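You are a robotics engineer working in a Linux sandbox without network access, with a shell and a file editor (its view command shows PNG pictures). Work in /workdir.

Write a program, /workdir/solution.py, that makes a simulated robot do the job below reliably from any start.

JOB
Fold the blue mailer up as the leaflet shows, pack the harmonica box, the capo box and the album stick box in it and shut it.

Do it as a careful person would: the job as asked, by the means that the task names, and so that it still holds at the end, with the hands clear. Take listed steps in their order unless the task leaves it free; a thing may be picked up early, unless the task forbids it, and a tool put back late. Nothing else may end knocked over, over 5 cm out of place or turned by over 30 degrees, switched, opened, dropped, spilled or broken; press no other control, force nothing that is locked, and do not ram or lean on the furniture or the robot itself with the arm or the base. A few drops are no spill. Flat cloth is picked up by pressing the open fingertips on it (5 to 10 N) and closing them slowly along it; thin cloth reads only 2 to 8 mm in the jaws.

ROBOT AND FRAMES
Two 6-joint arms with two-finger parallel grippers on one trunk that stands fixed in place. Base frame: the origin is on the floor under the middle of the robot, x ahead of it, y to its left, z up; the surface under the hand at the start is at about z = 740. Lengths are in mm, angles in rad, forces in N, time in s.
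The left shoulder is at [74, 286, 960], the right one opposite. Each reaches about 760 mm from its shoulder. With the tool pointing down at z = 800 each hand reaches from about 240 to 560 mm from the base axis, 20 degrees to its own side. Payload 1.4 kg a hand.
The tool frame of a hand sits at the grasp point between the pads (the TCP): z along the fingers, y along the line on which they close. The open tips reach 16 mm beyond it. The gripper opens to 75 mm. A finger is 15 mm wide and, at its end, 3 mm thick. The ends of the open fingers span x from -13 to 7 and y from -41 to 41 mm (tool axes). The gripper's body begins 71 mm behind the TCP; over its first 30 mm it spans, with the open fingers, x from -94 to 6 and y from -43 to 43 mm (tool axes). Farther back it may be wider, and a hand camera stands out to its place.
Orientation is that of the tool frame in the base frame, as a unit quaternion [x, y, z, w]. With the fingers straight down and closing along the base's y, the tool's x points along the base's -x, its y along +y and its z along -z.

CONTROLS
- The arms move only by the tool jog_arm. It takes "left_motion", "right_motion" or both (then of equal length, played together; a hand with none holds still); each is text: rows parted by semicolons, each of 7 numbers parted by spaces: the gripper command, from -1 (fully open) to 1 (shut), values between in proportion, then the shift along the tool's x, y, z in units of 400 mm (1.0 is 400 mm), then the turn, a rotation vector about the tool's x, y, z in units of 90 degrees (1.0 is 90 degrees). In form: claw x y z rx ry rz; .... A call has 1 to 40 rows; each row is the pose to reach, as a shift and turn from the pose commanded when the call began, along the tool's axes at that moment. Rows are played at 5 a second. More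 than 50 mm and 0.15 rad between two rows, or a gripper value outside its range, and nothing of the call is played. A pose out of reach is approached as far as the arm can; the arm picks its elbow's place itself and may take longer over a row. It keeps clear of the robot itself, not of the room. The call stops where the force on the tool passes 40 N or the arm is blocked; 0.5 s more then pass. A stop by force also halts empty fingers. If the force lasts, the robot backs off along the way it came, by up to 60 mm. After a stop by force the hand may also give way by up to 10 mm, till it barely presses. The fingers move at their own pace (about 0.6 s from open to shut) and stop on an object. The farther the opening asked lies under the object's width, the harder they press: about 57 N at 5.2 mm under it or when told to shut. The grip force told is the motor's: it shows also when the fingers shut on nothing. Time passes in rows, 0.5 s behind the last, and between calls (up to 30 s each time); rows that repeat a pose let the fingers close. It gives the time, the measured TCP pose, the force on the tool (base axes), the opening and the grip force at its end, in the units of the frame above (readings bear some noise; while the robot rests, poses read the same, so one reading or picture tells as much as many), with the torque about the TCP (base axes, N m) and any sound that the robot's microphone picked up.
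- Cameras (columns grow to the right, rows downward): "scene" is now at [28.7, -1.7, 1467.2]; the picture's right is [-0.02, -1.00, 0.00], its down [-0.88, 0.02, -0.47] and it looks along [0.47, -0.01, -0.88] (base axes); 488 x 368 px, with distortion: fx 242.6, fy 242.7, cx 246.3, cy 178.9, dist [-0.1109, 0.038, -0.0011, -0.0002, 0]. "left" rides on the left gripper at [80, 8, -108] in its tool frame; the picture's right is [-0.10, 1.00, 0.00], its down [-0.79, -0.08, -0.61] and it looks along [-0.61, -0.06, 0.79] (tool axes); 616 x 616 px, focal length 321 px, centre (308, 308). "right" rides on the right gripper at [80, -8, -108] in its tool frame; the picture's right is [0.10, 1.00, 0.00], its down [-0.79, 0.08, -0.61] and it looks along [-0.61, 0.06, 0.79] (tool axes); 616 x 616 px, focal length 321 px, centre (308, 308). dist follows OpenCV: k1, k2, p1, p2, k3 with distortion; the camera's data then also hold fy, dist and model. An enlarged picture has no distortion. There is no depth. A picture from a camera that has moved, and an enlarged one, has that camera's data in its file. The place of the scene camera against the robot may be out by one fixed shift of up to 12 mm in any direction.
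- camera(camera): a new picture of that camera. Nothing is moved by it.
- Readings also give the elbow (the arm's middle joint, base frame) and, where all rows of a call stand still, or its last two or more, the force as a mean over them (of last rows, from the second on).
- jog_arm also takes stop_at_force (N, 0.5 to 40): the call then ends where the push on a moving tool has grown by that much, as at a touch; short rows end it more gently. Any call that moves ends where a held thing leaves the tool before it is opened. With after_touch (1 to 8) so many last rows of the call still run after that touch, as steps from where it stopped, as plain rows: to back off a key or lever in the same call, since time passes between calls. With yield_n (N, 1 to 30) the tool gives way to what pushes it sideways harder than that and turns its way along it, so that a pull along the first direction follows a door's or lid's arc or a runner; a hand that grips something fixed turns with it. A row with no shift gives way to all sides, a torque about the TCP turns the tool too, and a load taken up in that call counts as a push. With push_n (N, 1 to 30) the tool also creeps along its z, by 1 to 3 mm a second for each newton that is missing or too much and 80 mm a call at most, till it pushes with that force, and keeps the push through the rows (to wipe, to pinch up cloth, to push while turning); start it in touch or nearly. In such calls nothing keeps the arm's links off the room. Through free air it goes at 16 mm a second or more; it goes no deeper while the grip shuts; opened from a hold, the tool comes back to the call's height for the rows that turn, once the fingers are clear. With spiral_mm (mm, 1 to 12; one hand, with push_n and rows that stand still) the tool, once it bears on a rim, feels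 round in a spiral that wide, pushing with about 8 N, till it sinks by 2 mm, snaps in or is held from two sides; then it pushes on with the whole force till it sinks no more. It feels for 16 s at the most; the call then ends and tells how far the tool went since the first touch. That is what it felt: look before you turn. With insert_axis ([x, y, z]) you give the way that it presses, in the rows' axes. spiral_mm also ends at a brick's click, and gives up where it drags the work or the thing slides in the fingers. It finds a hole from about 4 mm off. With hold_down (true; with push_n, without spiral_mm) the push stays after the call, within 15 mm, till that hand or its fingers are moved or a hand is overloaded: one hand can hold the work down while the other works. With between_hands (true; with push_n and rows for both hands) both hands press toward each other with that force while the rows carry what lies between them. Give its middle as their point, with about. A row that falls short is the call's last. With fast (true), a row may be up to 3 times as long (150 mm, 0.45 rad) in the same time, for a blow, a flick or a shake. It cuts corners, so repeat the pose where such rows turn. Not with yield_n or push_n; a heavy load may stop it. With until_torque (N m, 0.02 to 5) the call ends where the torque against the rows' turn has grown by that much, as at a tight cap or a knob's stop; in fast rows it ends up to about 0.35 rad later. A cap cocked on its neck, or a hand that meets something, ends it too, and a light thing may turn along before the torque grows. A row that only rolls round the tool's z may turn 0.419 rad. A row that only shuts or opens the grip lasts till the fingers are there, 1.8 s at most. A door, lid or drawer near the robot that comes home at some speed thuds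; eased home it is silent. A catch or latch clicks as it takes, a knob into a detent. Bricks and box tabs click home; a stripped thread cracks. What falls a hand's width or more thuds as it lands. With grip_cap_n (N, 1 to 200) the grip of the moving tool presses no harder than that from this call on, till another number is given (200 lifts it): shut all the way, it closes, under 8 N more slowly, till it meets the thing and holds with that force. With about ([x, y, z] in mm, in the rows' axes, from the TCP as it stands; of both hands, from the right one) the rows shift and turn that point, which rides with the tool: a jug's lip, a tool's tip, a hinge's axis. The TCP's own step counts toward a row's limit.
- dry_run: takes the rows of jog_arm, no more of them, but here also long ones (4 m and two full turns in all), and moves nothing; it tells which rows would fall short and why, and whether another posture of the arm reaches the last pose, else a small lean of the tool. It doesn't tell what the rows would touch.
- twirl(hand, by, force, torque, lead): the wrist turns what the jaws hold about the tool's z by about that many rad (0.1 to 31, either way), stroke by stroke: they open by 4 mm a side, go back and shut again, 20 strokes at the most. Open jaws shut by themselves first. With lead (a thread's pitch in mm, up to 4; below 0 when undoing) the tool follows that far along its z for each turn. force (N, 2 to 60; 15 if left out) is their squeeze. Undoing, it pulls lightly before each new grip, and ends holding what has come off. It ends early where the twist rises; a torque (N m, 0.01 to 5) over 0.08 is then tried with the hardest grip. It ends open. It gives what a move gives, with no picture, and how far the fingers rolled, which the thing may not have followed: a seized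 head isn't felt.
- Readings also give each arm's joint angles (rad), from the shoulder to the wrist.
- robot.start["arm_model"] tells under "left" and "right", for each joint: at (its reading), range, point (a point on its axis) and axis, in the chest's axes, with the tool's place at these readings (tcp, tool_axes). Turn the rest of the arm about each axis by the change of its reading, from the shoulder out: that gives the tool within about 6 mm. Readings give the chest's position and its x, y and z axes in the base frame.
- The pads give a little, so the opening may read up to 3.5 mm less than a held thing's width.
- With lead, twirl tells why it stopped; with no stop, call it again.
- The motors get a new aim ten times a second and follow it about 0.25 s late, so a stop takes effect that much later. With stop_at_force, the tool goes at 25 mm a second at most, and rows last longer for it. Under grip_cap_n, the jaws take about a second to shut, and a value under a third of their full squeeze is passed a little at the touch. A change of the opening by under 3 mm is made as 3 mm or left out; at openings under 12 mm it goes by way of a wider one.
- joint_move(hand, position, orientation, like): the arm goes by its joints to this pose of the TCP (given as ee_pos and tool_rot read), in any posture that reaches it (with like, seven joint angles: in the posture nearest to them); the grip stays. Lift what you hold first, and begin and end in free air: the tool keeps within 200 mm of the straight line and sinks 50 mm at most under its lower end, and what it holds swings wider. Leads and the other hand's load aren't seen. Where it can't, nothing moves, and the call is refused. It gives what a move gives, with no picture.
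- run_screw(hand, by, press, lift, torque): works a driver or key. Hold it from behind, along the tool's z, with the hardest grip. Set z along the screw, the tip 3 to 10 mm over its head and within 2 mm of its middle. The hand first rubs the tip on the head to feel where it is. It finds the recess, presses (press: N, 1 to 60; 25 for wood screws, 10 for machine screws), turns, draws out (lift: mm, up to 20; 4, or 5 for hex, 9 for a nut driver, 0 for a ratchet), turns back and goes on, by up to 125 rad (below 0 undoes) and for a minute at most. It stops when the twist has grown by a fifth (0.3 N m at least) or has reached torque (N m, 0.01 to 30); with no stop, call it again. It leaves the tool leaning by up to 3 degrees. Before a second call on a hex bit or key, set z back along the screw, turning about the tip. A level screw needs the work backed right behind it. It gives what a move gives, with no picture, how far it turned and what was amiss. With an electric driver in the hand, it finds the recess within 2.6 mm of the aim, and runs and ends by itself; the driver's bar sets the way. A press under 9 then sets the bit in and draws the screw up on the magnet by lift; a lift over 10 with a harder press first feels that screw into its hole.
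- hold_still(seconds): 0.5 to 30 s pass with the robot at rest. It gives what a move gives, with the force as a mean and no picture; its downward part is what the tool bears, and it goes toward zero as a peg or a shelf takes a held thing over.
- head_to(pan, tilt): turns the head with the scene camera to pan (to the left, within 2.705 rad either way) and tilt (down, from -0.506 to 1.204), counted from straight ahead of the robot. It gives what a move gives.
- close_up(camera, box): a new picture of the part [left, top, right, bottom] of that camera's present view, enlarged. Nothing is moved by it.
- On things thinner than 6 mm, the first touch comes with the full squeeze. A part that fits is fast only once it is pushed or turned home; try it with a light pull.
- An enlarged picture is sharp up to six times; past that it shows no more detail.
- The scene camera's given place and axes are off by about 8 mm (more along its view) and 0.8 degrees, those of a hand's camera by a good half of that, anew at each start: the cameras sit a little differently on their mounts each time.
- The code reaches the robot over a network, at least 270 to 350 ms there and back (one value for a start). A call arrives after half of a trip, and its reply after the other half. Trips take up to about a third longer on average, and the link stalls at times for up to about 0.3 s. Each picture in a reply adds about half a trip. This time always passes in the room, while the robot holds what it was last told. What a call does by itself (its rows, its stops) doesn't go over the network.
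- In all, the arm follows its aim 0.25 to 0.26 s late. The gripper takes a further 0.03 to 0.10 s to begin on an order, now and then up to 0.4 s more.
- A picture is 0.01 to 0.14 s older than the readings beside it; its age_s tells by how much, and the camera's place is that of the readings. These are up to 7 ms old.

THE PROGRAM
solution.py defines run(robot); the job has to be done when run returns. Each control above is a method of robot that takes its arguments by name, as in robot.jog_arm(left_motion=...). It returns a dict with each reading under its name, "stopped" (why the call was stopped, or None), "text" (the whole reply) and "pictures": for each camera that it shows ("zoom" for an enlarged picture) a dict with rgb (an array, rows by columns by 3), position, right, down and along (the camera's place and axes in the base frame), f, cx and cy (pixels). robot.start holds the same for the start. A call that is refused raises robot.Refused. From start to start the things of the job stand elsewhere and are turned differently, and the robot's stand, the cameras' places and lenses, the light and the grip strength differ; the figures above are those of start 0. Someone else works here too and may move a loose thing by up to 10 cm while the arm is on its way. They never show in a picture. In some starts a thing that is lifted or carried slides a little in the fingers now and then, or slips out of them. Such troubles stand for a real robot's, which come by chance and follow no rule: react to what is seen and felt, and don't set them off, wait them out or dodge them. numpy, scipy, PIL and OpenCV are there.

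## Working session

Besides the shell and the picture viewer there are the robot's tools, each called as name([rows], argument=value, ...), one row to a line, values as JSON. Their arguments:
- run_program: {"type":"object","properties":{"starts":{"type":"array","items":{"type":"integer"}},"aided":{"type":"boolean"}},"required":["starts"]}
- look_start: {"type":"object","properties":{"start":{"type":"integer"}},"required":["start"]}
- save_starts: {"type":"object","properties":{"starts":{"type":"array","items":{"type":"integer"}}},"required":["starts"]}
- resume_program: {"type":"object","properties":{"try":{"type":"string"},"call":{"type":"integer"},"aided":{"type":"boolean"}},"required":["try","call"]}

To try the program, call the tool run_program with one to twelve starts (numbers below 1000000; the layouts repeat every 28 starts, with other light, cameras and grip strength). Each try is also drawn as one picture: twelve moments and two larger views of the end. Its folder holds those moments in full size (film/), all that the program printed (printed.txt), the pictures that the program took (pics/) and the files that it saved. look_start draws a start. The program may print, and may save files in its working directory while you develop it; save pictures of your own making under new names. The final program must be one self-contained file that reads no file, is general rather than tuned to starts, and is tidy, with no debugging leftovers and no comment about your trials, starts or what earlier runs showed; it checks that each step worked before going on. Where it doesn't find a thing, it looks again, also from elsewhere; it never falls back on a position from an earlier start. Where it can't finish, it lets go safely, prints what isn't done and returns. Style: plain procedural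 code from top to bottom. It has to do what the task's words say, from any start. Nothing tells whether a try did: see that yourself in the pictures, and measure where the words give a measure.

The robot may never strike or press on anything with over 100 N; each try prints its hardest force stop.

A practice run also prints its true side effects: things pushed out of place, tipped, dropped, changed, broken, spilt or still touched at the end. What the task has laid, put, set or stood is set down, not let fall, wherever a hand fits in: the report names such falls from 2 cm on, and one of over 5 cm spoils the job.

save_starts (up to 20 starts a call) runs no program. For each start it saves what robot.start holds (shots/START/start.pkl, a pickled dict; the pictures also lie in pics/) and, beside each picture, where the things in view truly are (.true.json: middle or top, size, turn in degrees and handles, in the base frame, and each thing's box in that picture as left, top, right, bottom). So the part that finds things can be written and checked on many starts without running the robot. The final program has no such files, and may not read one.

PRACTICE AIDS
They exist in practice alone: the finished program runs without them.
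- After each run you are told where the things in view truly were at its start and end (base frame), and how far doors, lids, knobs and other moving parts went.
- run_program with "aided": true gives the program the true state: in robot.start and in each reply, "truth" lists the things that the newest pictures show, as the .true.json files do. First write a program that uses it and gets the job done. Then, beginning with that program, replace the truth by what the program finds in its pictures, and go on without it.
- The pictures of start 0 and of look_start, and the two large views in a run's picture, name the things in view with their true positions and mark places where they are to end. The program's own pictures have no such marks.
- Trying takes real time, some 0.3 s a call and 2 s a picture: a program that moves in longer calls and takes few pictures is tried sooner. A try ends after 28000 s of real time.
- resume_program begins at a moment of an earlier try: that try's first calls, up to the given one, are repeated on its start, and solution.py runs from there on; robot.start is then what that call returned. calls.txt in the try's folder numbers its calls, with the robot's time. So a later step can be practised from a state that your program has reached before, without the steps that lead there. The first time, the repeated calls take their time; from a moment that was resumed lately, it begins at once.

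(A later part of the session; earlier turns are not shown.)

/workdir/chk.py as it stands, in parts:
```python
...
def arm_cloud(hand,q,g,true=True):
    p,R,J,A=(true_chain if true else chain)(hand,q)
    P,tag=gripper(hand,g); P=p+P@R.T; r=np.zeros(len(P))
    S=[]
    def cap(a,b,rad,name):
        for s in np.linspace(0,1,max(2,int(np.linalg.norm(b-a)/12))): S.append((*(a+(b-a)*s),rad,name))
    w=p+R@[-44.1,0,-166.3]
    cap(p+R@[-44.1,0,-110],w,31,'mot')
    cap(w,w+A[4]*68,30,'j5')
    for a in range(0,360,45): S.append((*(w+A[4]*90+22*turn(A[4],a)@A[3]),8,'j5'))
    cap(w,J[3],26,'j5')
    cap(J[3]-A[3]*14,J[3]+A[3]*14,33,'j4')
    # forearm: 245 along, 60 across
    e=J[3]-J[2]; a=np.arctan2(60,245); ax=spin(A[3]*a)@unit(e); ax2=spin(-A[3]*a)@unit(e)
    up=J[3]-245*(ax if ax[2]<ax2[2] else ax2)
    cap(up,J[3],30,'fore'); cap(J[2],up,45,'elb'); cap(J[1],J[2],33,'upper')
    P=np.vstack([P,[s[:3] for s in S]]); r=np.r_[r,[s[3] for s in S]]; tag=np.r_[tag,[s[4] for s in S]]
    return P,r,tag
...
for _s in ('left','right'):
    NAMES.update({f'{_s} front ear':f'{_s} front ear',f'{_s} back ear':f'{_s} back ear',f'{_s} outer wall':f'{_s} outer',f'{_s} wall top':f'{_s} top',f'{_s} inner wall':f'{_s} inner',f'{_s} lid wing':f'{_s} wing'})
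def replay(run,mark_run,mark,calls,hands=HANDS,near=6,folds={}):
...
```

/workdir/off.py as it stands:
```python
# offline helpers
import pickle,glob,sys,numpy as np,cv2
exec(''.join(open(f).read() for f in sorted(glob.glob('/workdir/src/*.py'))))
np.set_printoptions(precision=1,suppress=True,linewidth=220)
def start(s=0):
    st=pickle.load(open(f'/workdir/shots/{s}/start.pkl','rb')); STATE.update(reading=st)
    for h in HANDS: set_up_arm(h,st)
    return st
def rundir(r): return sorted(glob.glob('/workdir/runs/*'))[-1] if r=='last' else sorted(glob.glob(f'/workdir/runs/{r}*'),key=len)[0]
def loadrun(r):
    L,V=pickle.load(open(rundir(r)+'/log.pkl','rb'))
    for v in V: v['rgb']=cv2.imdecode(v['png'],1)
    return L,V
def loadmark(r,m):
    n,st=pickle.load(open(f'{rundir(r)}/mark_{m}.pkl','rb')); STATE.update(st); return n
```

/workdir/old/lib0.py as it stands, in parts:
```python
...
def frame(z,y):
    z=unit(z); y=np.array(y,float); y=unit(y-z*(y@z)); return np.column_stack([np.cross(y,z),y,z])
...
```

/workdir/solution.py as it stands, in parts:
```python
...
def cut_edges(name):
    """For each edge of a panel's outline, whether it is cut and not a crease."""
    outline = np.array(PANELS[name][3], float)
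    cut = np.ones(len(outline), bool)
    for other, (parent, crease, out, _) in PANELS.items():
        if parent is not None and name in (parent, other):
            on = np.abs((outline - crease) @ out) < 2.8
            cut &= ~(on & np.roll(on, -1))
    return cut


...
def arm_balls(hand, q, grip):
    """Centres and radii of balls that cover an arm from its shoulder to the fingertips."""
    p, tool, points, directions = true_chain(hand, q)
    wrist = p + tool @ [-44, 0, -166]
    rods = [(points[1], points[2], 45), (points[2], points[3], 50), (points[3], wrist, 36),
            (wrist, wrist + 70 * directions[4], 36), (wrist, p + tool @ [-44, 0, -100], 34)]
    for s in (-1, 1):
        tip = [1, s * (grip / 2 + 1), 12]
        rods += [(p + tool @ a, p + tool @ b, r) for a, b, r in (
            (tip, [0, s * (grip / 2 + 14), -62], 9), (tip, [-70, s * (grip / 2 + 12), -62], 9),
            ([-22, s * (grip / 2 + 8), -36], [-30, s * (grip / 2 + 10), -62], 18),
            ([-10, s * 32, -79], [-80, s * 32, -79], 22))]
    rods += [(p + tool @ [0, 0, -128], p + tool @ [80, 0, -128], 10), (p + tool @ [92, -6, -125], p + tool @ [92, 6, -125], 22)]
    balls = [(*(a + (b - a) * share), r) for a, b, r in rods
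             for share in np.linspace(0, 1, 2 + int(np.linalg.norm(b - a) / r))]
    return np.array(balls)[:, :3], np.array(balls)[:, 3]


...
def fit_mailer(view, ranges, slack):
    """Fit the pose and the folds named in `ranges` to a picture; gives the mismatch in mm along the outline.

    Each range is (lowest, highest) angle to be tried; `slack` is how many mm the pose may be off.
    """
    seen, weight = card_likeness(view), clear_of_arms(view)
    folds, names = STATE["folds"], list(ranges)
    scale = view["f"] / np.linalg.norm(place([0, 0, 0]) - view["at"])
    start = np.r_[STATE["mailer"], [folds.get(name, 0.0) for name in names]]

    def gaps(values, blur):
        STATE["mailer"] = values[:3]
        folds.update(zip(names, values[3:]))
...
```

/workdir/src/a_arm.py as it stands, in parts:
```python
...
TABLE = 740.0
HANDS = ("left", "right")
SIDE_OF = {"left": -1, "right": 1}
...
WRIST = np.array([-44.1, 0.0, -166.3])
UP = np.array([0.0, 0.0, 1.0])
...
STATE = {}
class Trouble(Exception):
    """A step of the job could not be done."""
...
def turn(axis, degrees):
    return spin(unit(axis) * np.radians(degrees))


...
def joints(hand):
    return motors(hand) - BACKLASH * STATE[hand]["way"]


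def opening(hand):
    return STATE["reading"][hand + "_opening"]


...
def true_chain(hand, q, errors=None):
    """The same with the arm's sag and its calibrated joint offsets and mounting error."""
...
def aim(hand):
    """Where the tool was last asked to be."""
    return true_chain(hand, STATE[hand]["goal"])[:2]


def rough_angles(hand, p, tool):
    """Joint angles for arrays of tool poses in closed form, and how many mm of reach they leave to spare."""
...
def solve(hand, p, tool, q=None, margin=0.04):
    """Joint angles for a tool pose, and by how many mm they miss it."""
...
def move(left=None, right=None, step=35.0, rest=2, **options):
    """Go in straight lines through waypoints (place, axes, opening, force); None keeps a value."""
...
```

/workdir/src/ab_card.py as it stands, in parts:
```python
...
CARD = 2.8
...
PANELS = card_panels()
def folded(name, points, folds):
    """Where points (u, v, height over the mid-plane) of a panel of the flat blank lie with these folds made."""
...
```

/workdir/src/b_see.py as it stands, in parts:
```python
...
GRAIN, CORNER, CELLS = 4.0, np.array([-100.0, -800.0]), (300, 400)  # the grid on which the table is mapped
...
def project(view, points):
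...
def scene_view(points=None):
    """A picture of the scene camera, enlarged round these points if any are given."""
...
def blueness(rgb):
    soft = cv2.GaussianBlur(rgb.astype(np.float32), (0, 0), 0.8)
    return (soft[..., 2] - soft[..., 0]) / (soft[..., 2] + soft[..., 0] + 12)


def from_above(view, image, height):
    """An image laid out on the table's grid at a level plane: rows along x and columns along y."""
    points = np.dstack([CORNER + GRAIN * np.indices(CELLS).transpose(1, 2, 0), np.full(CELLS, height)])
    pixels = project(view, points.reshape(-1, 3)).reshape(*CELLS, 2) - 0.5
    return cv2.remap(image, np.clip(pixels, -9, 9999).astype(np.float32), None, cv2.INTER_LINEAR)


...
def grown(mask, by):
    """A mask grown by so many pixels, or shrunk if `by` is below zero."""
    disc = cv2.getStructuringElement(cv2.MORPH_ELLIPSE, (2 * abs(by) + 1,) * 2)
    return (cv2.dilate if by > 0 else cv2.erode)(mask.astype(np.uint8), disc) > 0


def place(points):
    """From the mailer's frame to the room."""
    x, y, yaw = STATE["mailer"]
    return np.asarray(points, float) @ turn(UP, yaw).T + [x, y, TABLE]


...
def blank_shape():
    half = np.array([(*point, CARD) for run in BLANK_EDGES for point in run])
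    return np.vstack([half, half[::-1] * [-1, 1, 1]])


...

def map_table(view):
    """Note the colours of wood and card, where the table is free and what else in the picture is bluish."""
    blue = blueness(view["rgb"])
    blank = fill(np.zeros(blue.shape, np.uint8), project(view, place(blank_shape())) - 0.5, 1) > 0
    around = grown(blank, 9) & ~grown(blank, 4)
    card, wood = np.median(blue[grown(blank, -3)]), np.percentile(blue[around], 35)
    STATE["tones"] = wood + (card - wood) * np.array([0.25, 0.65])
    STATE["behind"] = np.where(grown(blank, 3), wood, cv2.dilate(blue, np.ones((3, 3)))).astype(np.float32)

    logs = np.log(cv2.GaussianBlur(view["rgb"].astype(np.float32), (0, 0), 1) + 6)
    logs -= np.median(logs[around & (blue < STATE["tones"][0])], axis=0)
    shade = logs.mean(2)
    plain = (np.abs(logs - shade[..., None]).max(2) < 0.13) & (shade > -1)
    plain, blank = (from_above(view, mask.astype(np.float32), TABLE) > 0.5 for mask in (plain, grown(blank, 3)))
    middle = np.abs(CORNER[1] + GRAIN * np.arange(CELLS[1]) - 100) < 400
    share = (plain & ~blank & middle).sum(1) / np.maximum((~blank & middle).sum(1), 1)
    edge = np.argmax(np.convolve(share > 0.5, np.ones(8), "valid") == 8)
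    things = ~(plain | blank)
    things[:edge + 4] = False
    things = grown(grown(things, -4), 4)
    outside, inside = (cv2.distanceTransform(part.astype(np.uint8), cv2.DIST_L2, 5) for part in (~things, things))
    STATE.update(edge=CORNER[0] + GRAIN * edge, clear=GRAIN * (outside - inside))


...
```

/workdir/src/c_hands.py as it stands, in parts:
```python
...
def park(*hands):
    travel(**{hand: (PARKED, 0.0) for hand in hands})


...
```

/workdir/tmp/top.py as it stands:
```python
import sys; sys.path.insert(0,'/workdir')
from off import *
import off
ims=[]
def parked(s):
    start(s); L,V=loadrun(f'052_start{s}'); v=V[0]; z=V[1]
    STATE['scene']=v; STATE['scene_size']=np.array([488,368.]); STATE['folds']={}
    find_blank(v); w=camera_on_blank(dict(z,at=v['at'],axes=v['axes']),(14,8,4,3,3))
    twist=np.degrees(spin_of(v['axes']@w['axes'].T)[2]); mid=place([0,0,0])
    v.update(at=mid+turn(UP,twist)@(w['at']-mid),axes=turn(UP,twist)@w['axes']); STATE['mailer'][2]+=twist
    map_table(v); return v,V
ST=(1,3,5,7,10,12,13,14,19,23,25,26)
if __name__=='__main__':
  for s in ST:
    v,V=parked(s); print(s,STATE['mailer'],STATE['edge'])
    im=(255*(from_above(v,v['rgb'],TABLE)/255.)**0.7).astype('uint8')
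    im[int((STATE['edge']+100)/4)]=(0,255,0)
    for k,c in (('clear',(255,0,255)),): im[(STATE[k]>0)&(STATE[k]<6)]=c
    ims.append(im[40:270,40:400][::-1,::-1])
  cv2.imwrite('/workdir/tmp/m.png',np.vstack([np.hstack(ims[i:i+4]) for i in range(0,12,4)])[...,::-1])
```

View /workdir/tmp/m.png

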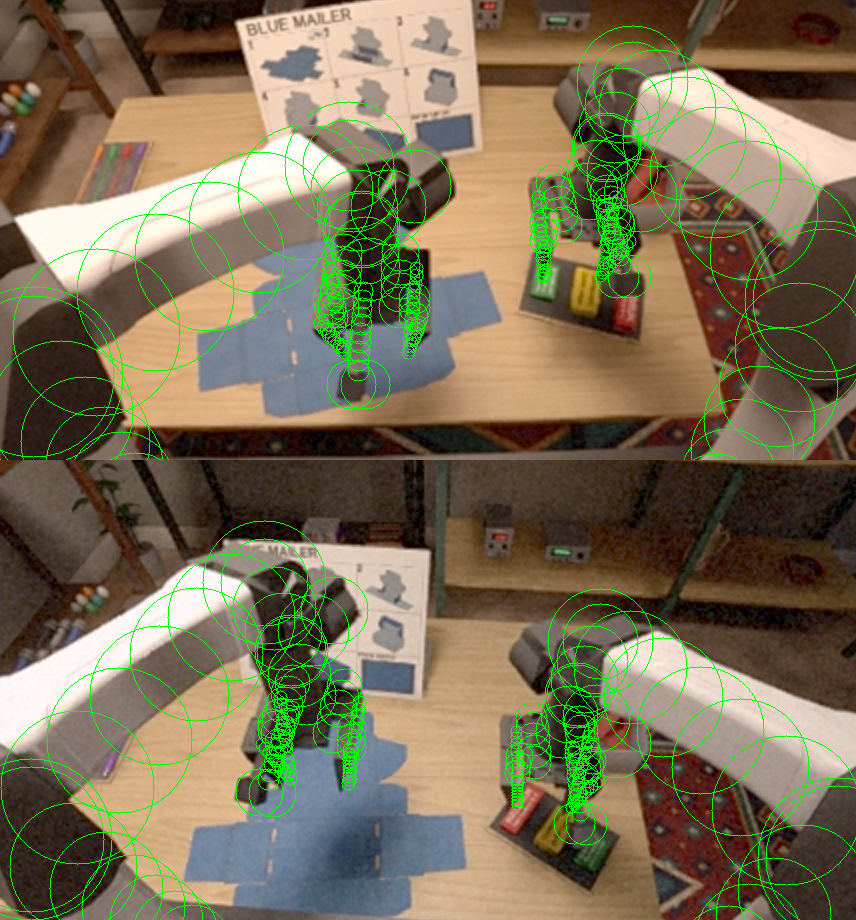

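```bash
cd /workdir; python3 - <<'EOF'
s=open('chk.py').read()
s=s.replace("""    cap(w,w+A[4]*68,30,'j5')
    for a in range(0,360,45): S.append((*(w+A[4]*90+22*turn(A[4],a)@A[3]),8,'j5'))""","""    o=-SIDE_OF[hand]*A[4]; cap(w,w+o*68,30,'j5')
    for a in range(0,360,45): S.append((*(w+o*90+22*turn(A[4],a)@A[3]),8,'j5'))""")
open('chk.py','w').write(s)
EOF
cat > src/bb_look.py <<'EOF'


# ---------------------------------------------------------------- seeing how far the mailer is folded

def cut_edges(name):
    """For each edge of a panel's outline, whether it is cut and not a crease."""
    outline = np.array(PANELS[name][3], float)
    cut = np.ones(len(outline), bool)
    for other, (parent, crease, out, _) in PANELS.items():
        if parent is not None and name in (parent, other):
            on = np.abs((outline - crease) @ out) < 2.8
            cut &= ~(on & np.roll(on, -1))
    return cut


CUT = {name: cut_edges(name) for name in PANELS}
FACES = {name: np.array([[(u, v, h) for u, v in panel[3]] for h in (-CARD / 2, CARD / 2)]) for name, panel in PANELS.items()}


def fold(name):
    return STATE["folds"].get(name, 0.0)


def tucked_in(name):
    """Whether a panel has gone inside others."""
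    if name.endswith("ear"):
        return fold(name.split()[0] + " top") > 80
    return (name.endswith("wing") or name == "flap") and fold("lid") > 80


def corners():
    """The corners of all panels in the mailer's frame."""
    return np.vstack([folded(name, FACES[name][0], STATE["folds"]) for name in PANELS])


def fixed_point(pixels):
    return np.round(np.clip(pixels - 0.5, -2000, 2000) * 16).astype(np.int32)


def paint(view):
    """How blue the picture would be with the mailer at its pose and folds."""
    drawn = []
    for name in PANELS:
        if not tucked_in(name):
            faces = place(folded(name, FACES[name], STATE["folds"]))
            far = np.linalg.norm(faces.mean(1) - view["at"], axis=1)
            drawn.append((far[0] + 500 * (faces[..., 2].max() < TABLE + 8), name, faces, far.argmin()))
    image = np.zeros(view["rgb"].shape[:2], np.uint8)
    for _, name, faces, near in sorted(drawn, key=lambda entry: -entry[0]):
        pixels = fixed_point(project(view, faces.reshape(-1, 3))).reshape(2, -1, 2)
        for k, cut in enumerate(CUT[name]):
            quad = pixels[[0, 0, 1, 1], np.array([k, k + 1, k + 1, k]) % len(CUT[name])]
            cv2.fillConvexPoly(image, quad, 30 if cut else 255, cv2.LINE_AA, 4)
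        cv2.fillConvexPoly(image, pixels[near], 255, cv2.LINE_AA, 4)
    return image.astype(np.float32) / 255


def arm_balls(hand):
    """Centres and radii of balls that cover an arm from its shoulder to the fingertips."""
    p, tool, points, directions = true_chain(hand, joints(hand))
    wrist, half = p + tool @ WRIST, opening(hand) / 2
    rods = [(points[1], points[2], 50), (points[2], points[3], 58), (points[3], wrist, 40),
            (wrist, wrist - SIDE_OF[hand] * 70 * directions[4], 40), (wrist, p + tool @ [-44, 0, -100], 36)]
    parts = [([0, 0, -128], [80, 0, -128], 10), ([92, -8, -125], [92, 8, -125], 23)]
    for s in (-1, 1):
        tip = [1, s * (half + 1), 12]
        parts += [(tip, [0, s * (half + 14), -62], 9), (tip, [-70, s * (half + 12), -62], 9),
                  ([-22, s * (half + 8), -36], [-30, s * (half + 10), -62], 18), ([-6, s * 38, -79], [-84, s * 38, -79], 22)]
    rods += [(p + tool @ a, p + tool @ b, radius) for a, b, radius in parts]
    balls = np.array([(*(a + (b - a) * share), radius) for a, b, radius in rods
                      for share in np.linspace(0, 1, 2 + int(1.5 * np.linalg.norm(b - a) / radius))])
    return balls[:, :3], balls[:, 3]


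def clear_of_arms(view):
    """1 where the picture shows no arm, else 0."""
    mask = np.ones(view["rgb"].shape[:2], np.float32)
    for hand in HANDS:
        centres, radii = arm_balls(hand)
        depths = (centres - view["at"]) @ view["axes"][:, 2]
        for pixel, radius, depth in zip(fixed_point(project(view, centres)), radii, depths):
            if depth > 40:
                cv2.circle(mask, pixel.tolist(), int(16 * (radius + 7) * view["f"] / depth), 0, -1, shift=4)
    return mask


def card_in(view):
    """How much like the blue card each pixel of a scene picture is, and where that can be trusted."""
    size, (low, high) = view["rgb"].shape[1::-1], STATE["tones"]
    rays = np.dstack([*np.meshgrid(*((np.arange(n) + 0.5 - view[c]) / view["f"] for n, c in zip(size, ("cx", "cy")))),
                      np.ones(size[::-1])])
    pixels = project(STATE["scene"], view["at"] + rays.reshape(-1, 3) @ view["axes"].T).reshape(*size[::-1], 2)
    behind = cv2.remap(STATE["behind"], pixels.astype(np.float32) - 0.5, None, cv2.INTER_LINEAR, borderValue=1)
    low = np.maximum(low, behind + 0.03)
    likeness = np.clip((blueness(view["rgb"]) - low) / np.maximum(high - low, 0.05), 0, 1)
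    return likeness.astype(np.float32), clear_of_arms(view) * (high - low > 0.06)


def fit_mailer(view, ranges, slack):
    """Fit the pose and the folds named in `ranges` to a picture; gives the mismatch in mm along the outline.

    Each range is (lowest, highest) angle to be tried; `slack` is how many mm the pose may be off.
    """
    seen, weight = card_in(view)
    scale = view["f"] / np.linalg.norm(place([0, 0, 0]) - view["at"])
    expected = np.r_[STATE["mailer"], [fold(name) for name in ranges]]
    spread = np.r_[slack, slack, slack / 2, [(high - low) / 2 for low, high in ranges.values()]]

    def gaps(values, blur):
        STATE["mailer"] = values[:3]
        STATE["folds"].update(zip(ranges, values[3:]))
        picture = cv2.GaussianBlur((paint(view) - seen) * weight, (0, 0), blur * scale)[::2, ::2].ravel() / scale
        return np.r_[picture, (values - expected) / spread]

    def refine(values, blurs):
        for blur in blurs:
            steps = np.diag(np.r_[0.7, 0.7, 0.4, np.ones(len(ranges))])
            slopes = np.array([(gaps(values + d, blur) - gaps(values - d, blur)) / (2 * d.sum()) for d in steps])
            values = values - np.linalg.solve(slopes @ slopes.T, slopes @ gaps(values, blur))
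        return values

    def scan(values, blur):
        for k, (low, high) in enumerate(ranges.values(), 3):
            trials = np.tile(values, (2 + int((high - low) / 3), 1))
            trials[:, k] = np.linspace(low, high, len(trials))
            values = min([values, *trials], key=lambda trial: (gaps(trial, blur) ** 2).sum())
        return values

    values = refine(scan(expected, 3), (max(slack / 3, 3), max(slack / 5, 2.5), 2))
    gaps(refine(scan(values, 1.5), (1.5, 1, 1)), 1)
    model = paint(view)
    rim = cv2.morphologyEx(model, cv2.MORPH_GRADIENT, np.ones((3, 3))) * weight
    wrong = cv2.erode((np.abs(model - seen) > 0.6) * weight, np.ones((3, 3)))
    return 2 * wrong.sum() / (rim.sum() + 1) / scale


def search_mailer(view):
    """Set the mailer's pose to where its shape best covers the blue, within 13 cm and 30 degrees."""
    seen, weight = card_in(view)
    evidence, start = (2 * seen - 1) * weight, STATE["mailer"]
    for reach, step, twist in ((120, 30, 12), (20, 10, 5)):
        def cover(pose):
            STATE["mailer"] = pose
            return (paint(view) * evidence).sum()

        shifts = np.arange(-reach, reach + 1, step)
        start = max((start + (x, y, twist * k) for x in shifts for y in shifts for k in range(-2, 3)), key=cover)
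    STATE["mailer"] = start


def loose_folds():
    """The range in which each fold that is not yet fast may lie."""
    plays = {"back": 22, "front": 16, "lid": 7} if not all(tucked_in(side + " back ear") for side in HANDS) else {"lid": 7}
    for name in PANELS:
        if name not in plays and fold(name) > 5 and not tucked_in(name) and fold(name.split()[0] + " top") < 80 + 99 * ("wing" in name):
            plays[name] = 10
    return {name: (fold(name) - play, fold(name) + play) for name, play in plays.items() if fold(name) > 5 or name == "lid"}


def look(*doubtful):
    """See where the mailer is and how it is folded; the `doubtful` folds may lie anywhere up to a little past their aim."""
    ranges = {**loose_folds(), **{name: (-5, fold(name) + 25) for name in doubtful}}
    before = STATE["mailer"], dict(STATE["folds"])
    for margin in (35, 150, 150):
        STATE["mailer"], STATE["folds"] = before[0], dict(before[1])
        points = place(corners())
        view = scene_view(np.vstack([points + (x * margin, y * margin, 0) for x in (-1, 1) for y in (-1, 1)]))
        if margin > 50:
            search_mailer(view)
        if fit_mailer(view, ranges, 12) < 2.5:
            return
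        park(*(hand for hand in HANDS if not STATE[hand]["force"].any()))
    raise Trouble("the mailer is not seen as it should be")
EOF
cat > src/cc_plan.py <<'EOF'


# ---------------------------------------------------------------- choosing where the mailer stands

POSES = np.array(np.meshgrid(np.arange(280, 481, 10.0), np.arange(20, 351, 15.0), np.arange(-115, -44, 5.0))).reshape(3, -1).T
PLATE_FRONT, PLATE_TOP = 165.0, 866.0
BULGES = np.array([(93, 0, -126, 22), (-86, -38, -78, 20), (-86, 38, -78, 20), (-4, -38, -78, 20), (-4, 38, -78, 20), (*WRIST, 36)])


def carried(poses, points):
    """Points of the room that go with the mailer to each of these poses, and the turns that take them there."""
    turns = Rotation.from_rotvec(np.radians(poses[:, 2:] - STATE["mailer"][2]) * UP).as_matrix()
    origins = np.column_stack([poses[:, :2], np.full(len(poses), TABLE)])
    return (np.atleast_2d(points) - place([0, 0, 0])) @ turns.transpose(0, 2, 1) + origins[:, None], turns


def reach_to_spare(poses, **ways):
    """For each pose of the mailer, how many mm these waypoints keep from the arms' limits and the robot's plate."""
    spare = np.full(len(poses), 99.0)
    for hand, way in ways.items():
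        for p, tool, _, _ in way:
            moved, turns = carried(poses, p)
            balls = moved + BULGES[:, :3] @ (turns @ tool).transpose(0, 2, 1)
            gap = np.hypot(np.maximum(balls[..., 0] - PLATE_FRONT, 0), np.maximum(balls[..., 2] - PLATE_TOP, 0)) - BULGES[:, 3]
            spare = np.min([spare, rough_angles(hand, moved[:, 0], turns @ tool)[1], gap.min(1) - 20], axis=0)
    return spare


def room_to_spare(poses, outline):
    """For each pose, how many mm this outline in the mailer's frame keeps from other things and the table's edge."""
    outline = np.array(outline, float)[:, :2]
    points = np.concatenate([np.linspace(a, b, 2 + int(np.linalg.norm(b - a) / 25)) for a, b in zip(outline, np.roll(outline, -1, 0))])
    points = carried(poses, place(np.column_stack([points, np.zeros(len(points))])))[0][..., :2]
    clear = map_coordinates(STATE["clear"], ((points - CORNER) / GRAIN).transpose(2, 0, 1), order=1, mode="nearest")
    return clear.min(1) - 8


def on_table(poses, points):
    """For each pose, how many mm these points of the mailer's frame keep from the table's near edge."""
    return carried(poses, place(points))[0][..., 0].min(1) - STATE["edge"] - 8


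def choose_pose(spare, liked=None):
    """The pose near the liked or present one that leaves enough to spare and has a free way to it."""
    now = STATE["mailer"]
    poses = np.vstack([now, POSES])
    spares = spare(poses)
    cost = 25 * np.maximum(8 - spares, 0) + np.linalg.norm((poses - (now if liked is None else liked)) * [1, 1, 3], axis=1)
    cost[0] -= 100 * (spares[0] > 0)
    outline = cv2.convexHull(corners()[corners()[:, 2] < 40, :2].astype(np.float32))[:, 0] if fold("back") > 40 else blank_shape()
    least = min(room_to_spare(poses[:1], outline)[0] - 1, 0)
    best = next(k for k in np.argsort(cost) if room_to_spare(np.linspace(now, poses[k], 8), outline).min() > least)
    return poses[best], spares[best]
EOF
```

```text
(no output)
```

```bash
cd /workdir; python3 - <<'EOF'
s=open('src/bb_look.py').read()
a=s.index('def loose_folds'); b=s.index('def look(')
s=s[:a]+'''def loose(name):
    """Whether a fold has been begun and may still move."""
    if name in ("front", "back"):
        return fold(name) > 5 and min(fold(side + " top") for side in HANDS) < 80
    if name.split()[-1] in ("outer", "top", "inner"):
        return fold(name) > 5 and fold(name.split()[0] + " top") < 80
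    return name == "lid" or fold(name) > 5 and not tucked_in(name)


'''+s[b:]
s=s.replace('''    ranges = {**loose_folds(), **{name: (-5, fold(name) + 25) for name in doubtful}}
''','''    plays = {name: {"back": 22, "front": 16, "lid": 7}.get(name, 10) for name in PANELS if loose(name)}
    ranges = {name: (fold(name) - play, fold(name) + play) for name, play in plays.items()}
    ranges.update({name: (-5, fold(name) + 25) for name in doubtful})
''')
open('src/bb_look.py','w').write(s)
s=open('src/b_see.py').read()
s=s.replace('''    outside, inside = (cv2.distanceTransform(part.astype(np.uint8), cv2.DIST_L2, 5) for part in (~things, things))
    STATE.update(edge=CORNER[0] + GRAIN * edge, clear=GRAIN * (outside - inside))
''','''    leaflet = things & (from_above(view, ((blue > STATE["tones"][0]) & (shade > -0.1)).astype(np.float32), TABLE) > 0.5)
    leaflet[:edge + 80] = False
    leaflet = np.maximum.accumulate(grown(grown(leaflet, -1), 2))
    STATE.update(edge=CORNER[0] + GRAIN * edge, low=distances(things), tall=distances(leaflet))
''')
s=s.replace('''def map_table(view):''','''def distances(mask):
    """For each cell of the table's grid, the mm to a mask on it; below zero within the mask."""
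    outside, inside = (cv2.distanceTransform(part.astype(np.uint8), cv2.DIST_L2, 5) for part in (~mask, mask))
    return GRAIN * (outside - inside)


def map_table(view):''')
open('src/b_see.py','w').write(s)
s=open('tmp/top.py').read()
s=s.replace("(('clear',(255,0,255)),)","(('low',(255,0,255)),('tall',(255,255,0)))")
open('tmp/top.py','w').write(s)
EOF
python3 tmp/top.py
```

```text
1 [ 388.   196.  -122.6] 236.0
3 [288.  220.  -82.8] 176.0
5 [ 320.   104.  -122.3] 200.0
7 [452.  196.  -73.6] 296.0
10 [ 312.   120.  -107.2] 184.0
12 [ 336.    60.  -111.4] 196.0
13 [316.  264.  -86.1] 192.0
14 [292.  192.  -72.7] 180.0
19 [ 300.   200.  -124.9] 192.0
23 [452.  124.  -61.1] 232.0
25 [300.  292.  -72.7] 184.0
26 [424.  244.  -85.8] 252.0
```

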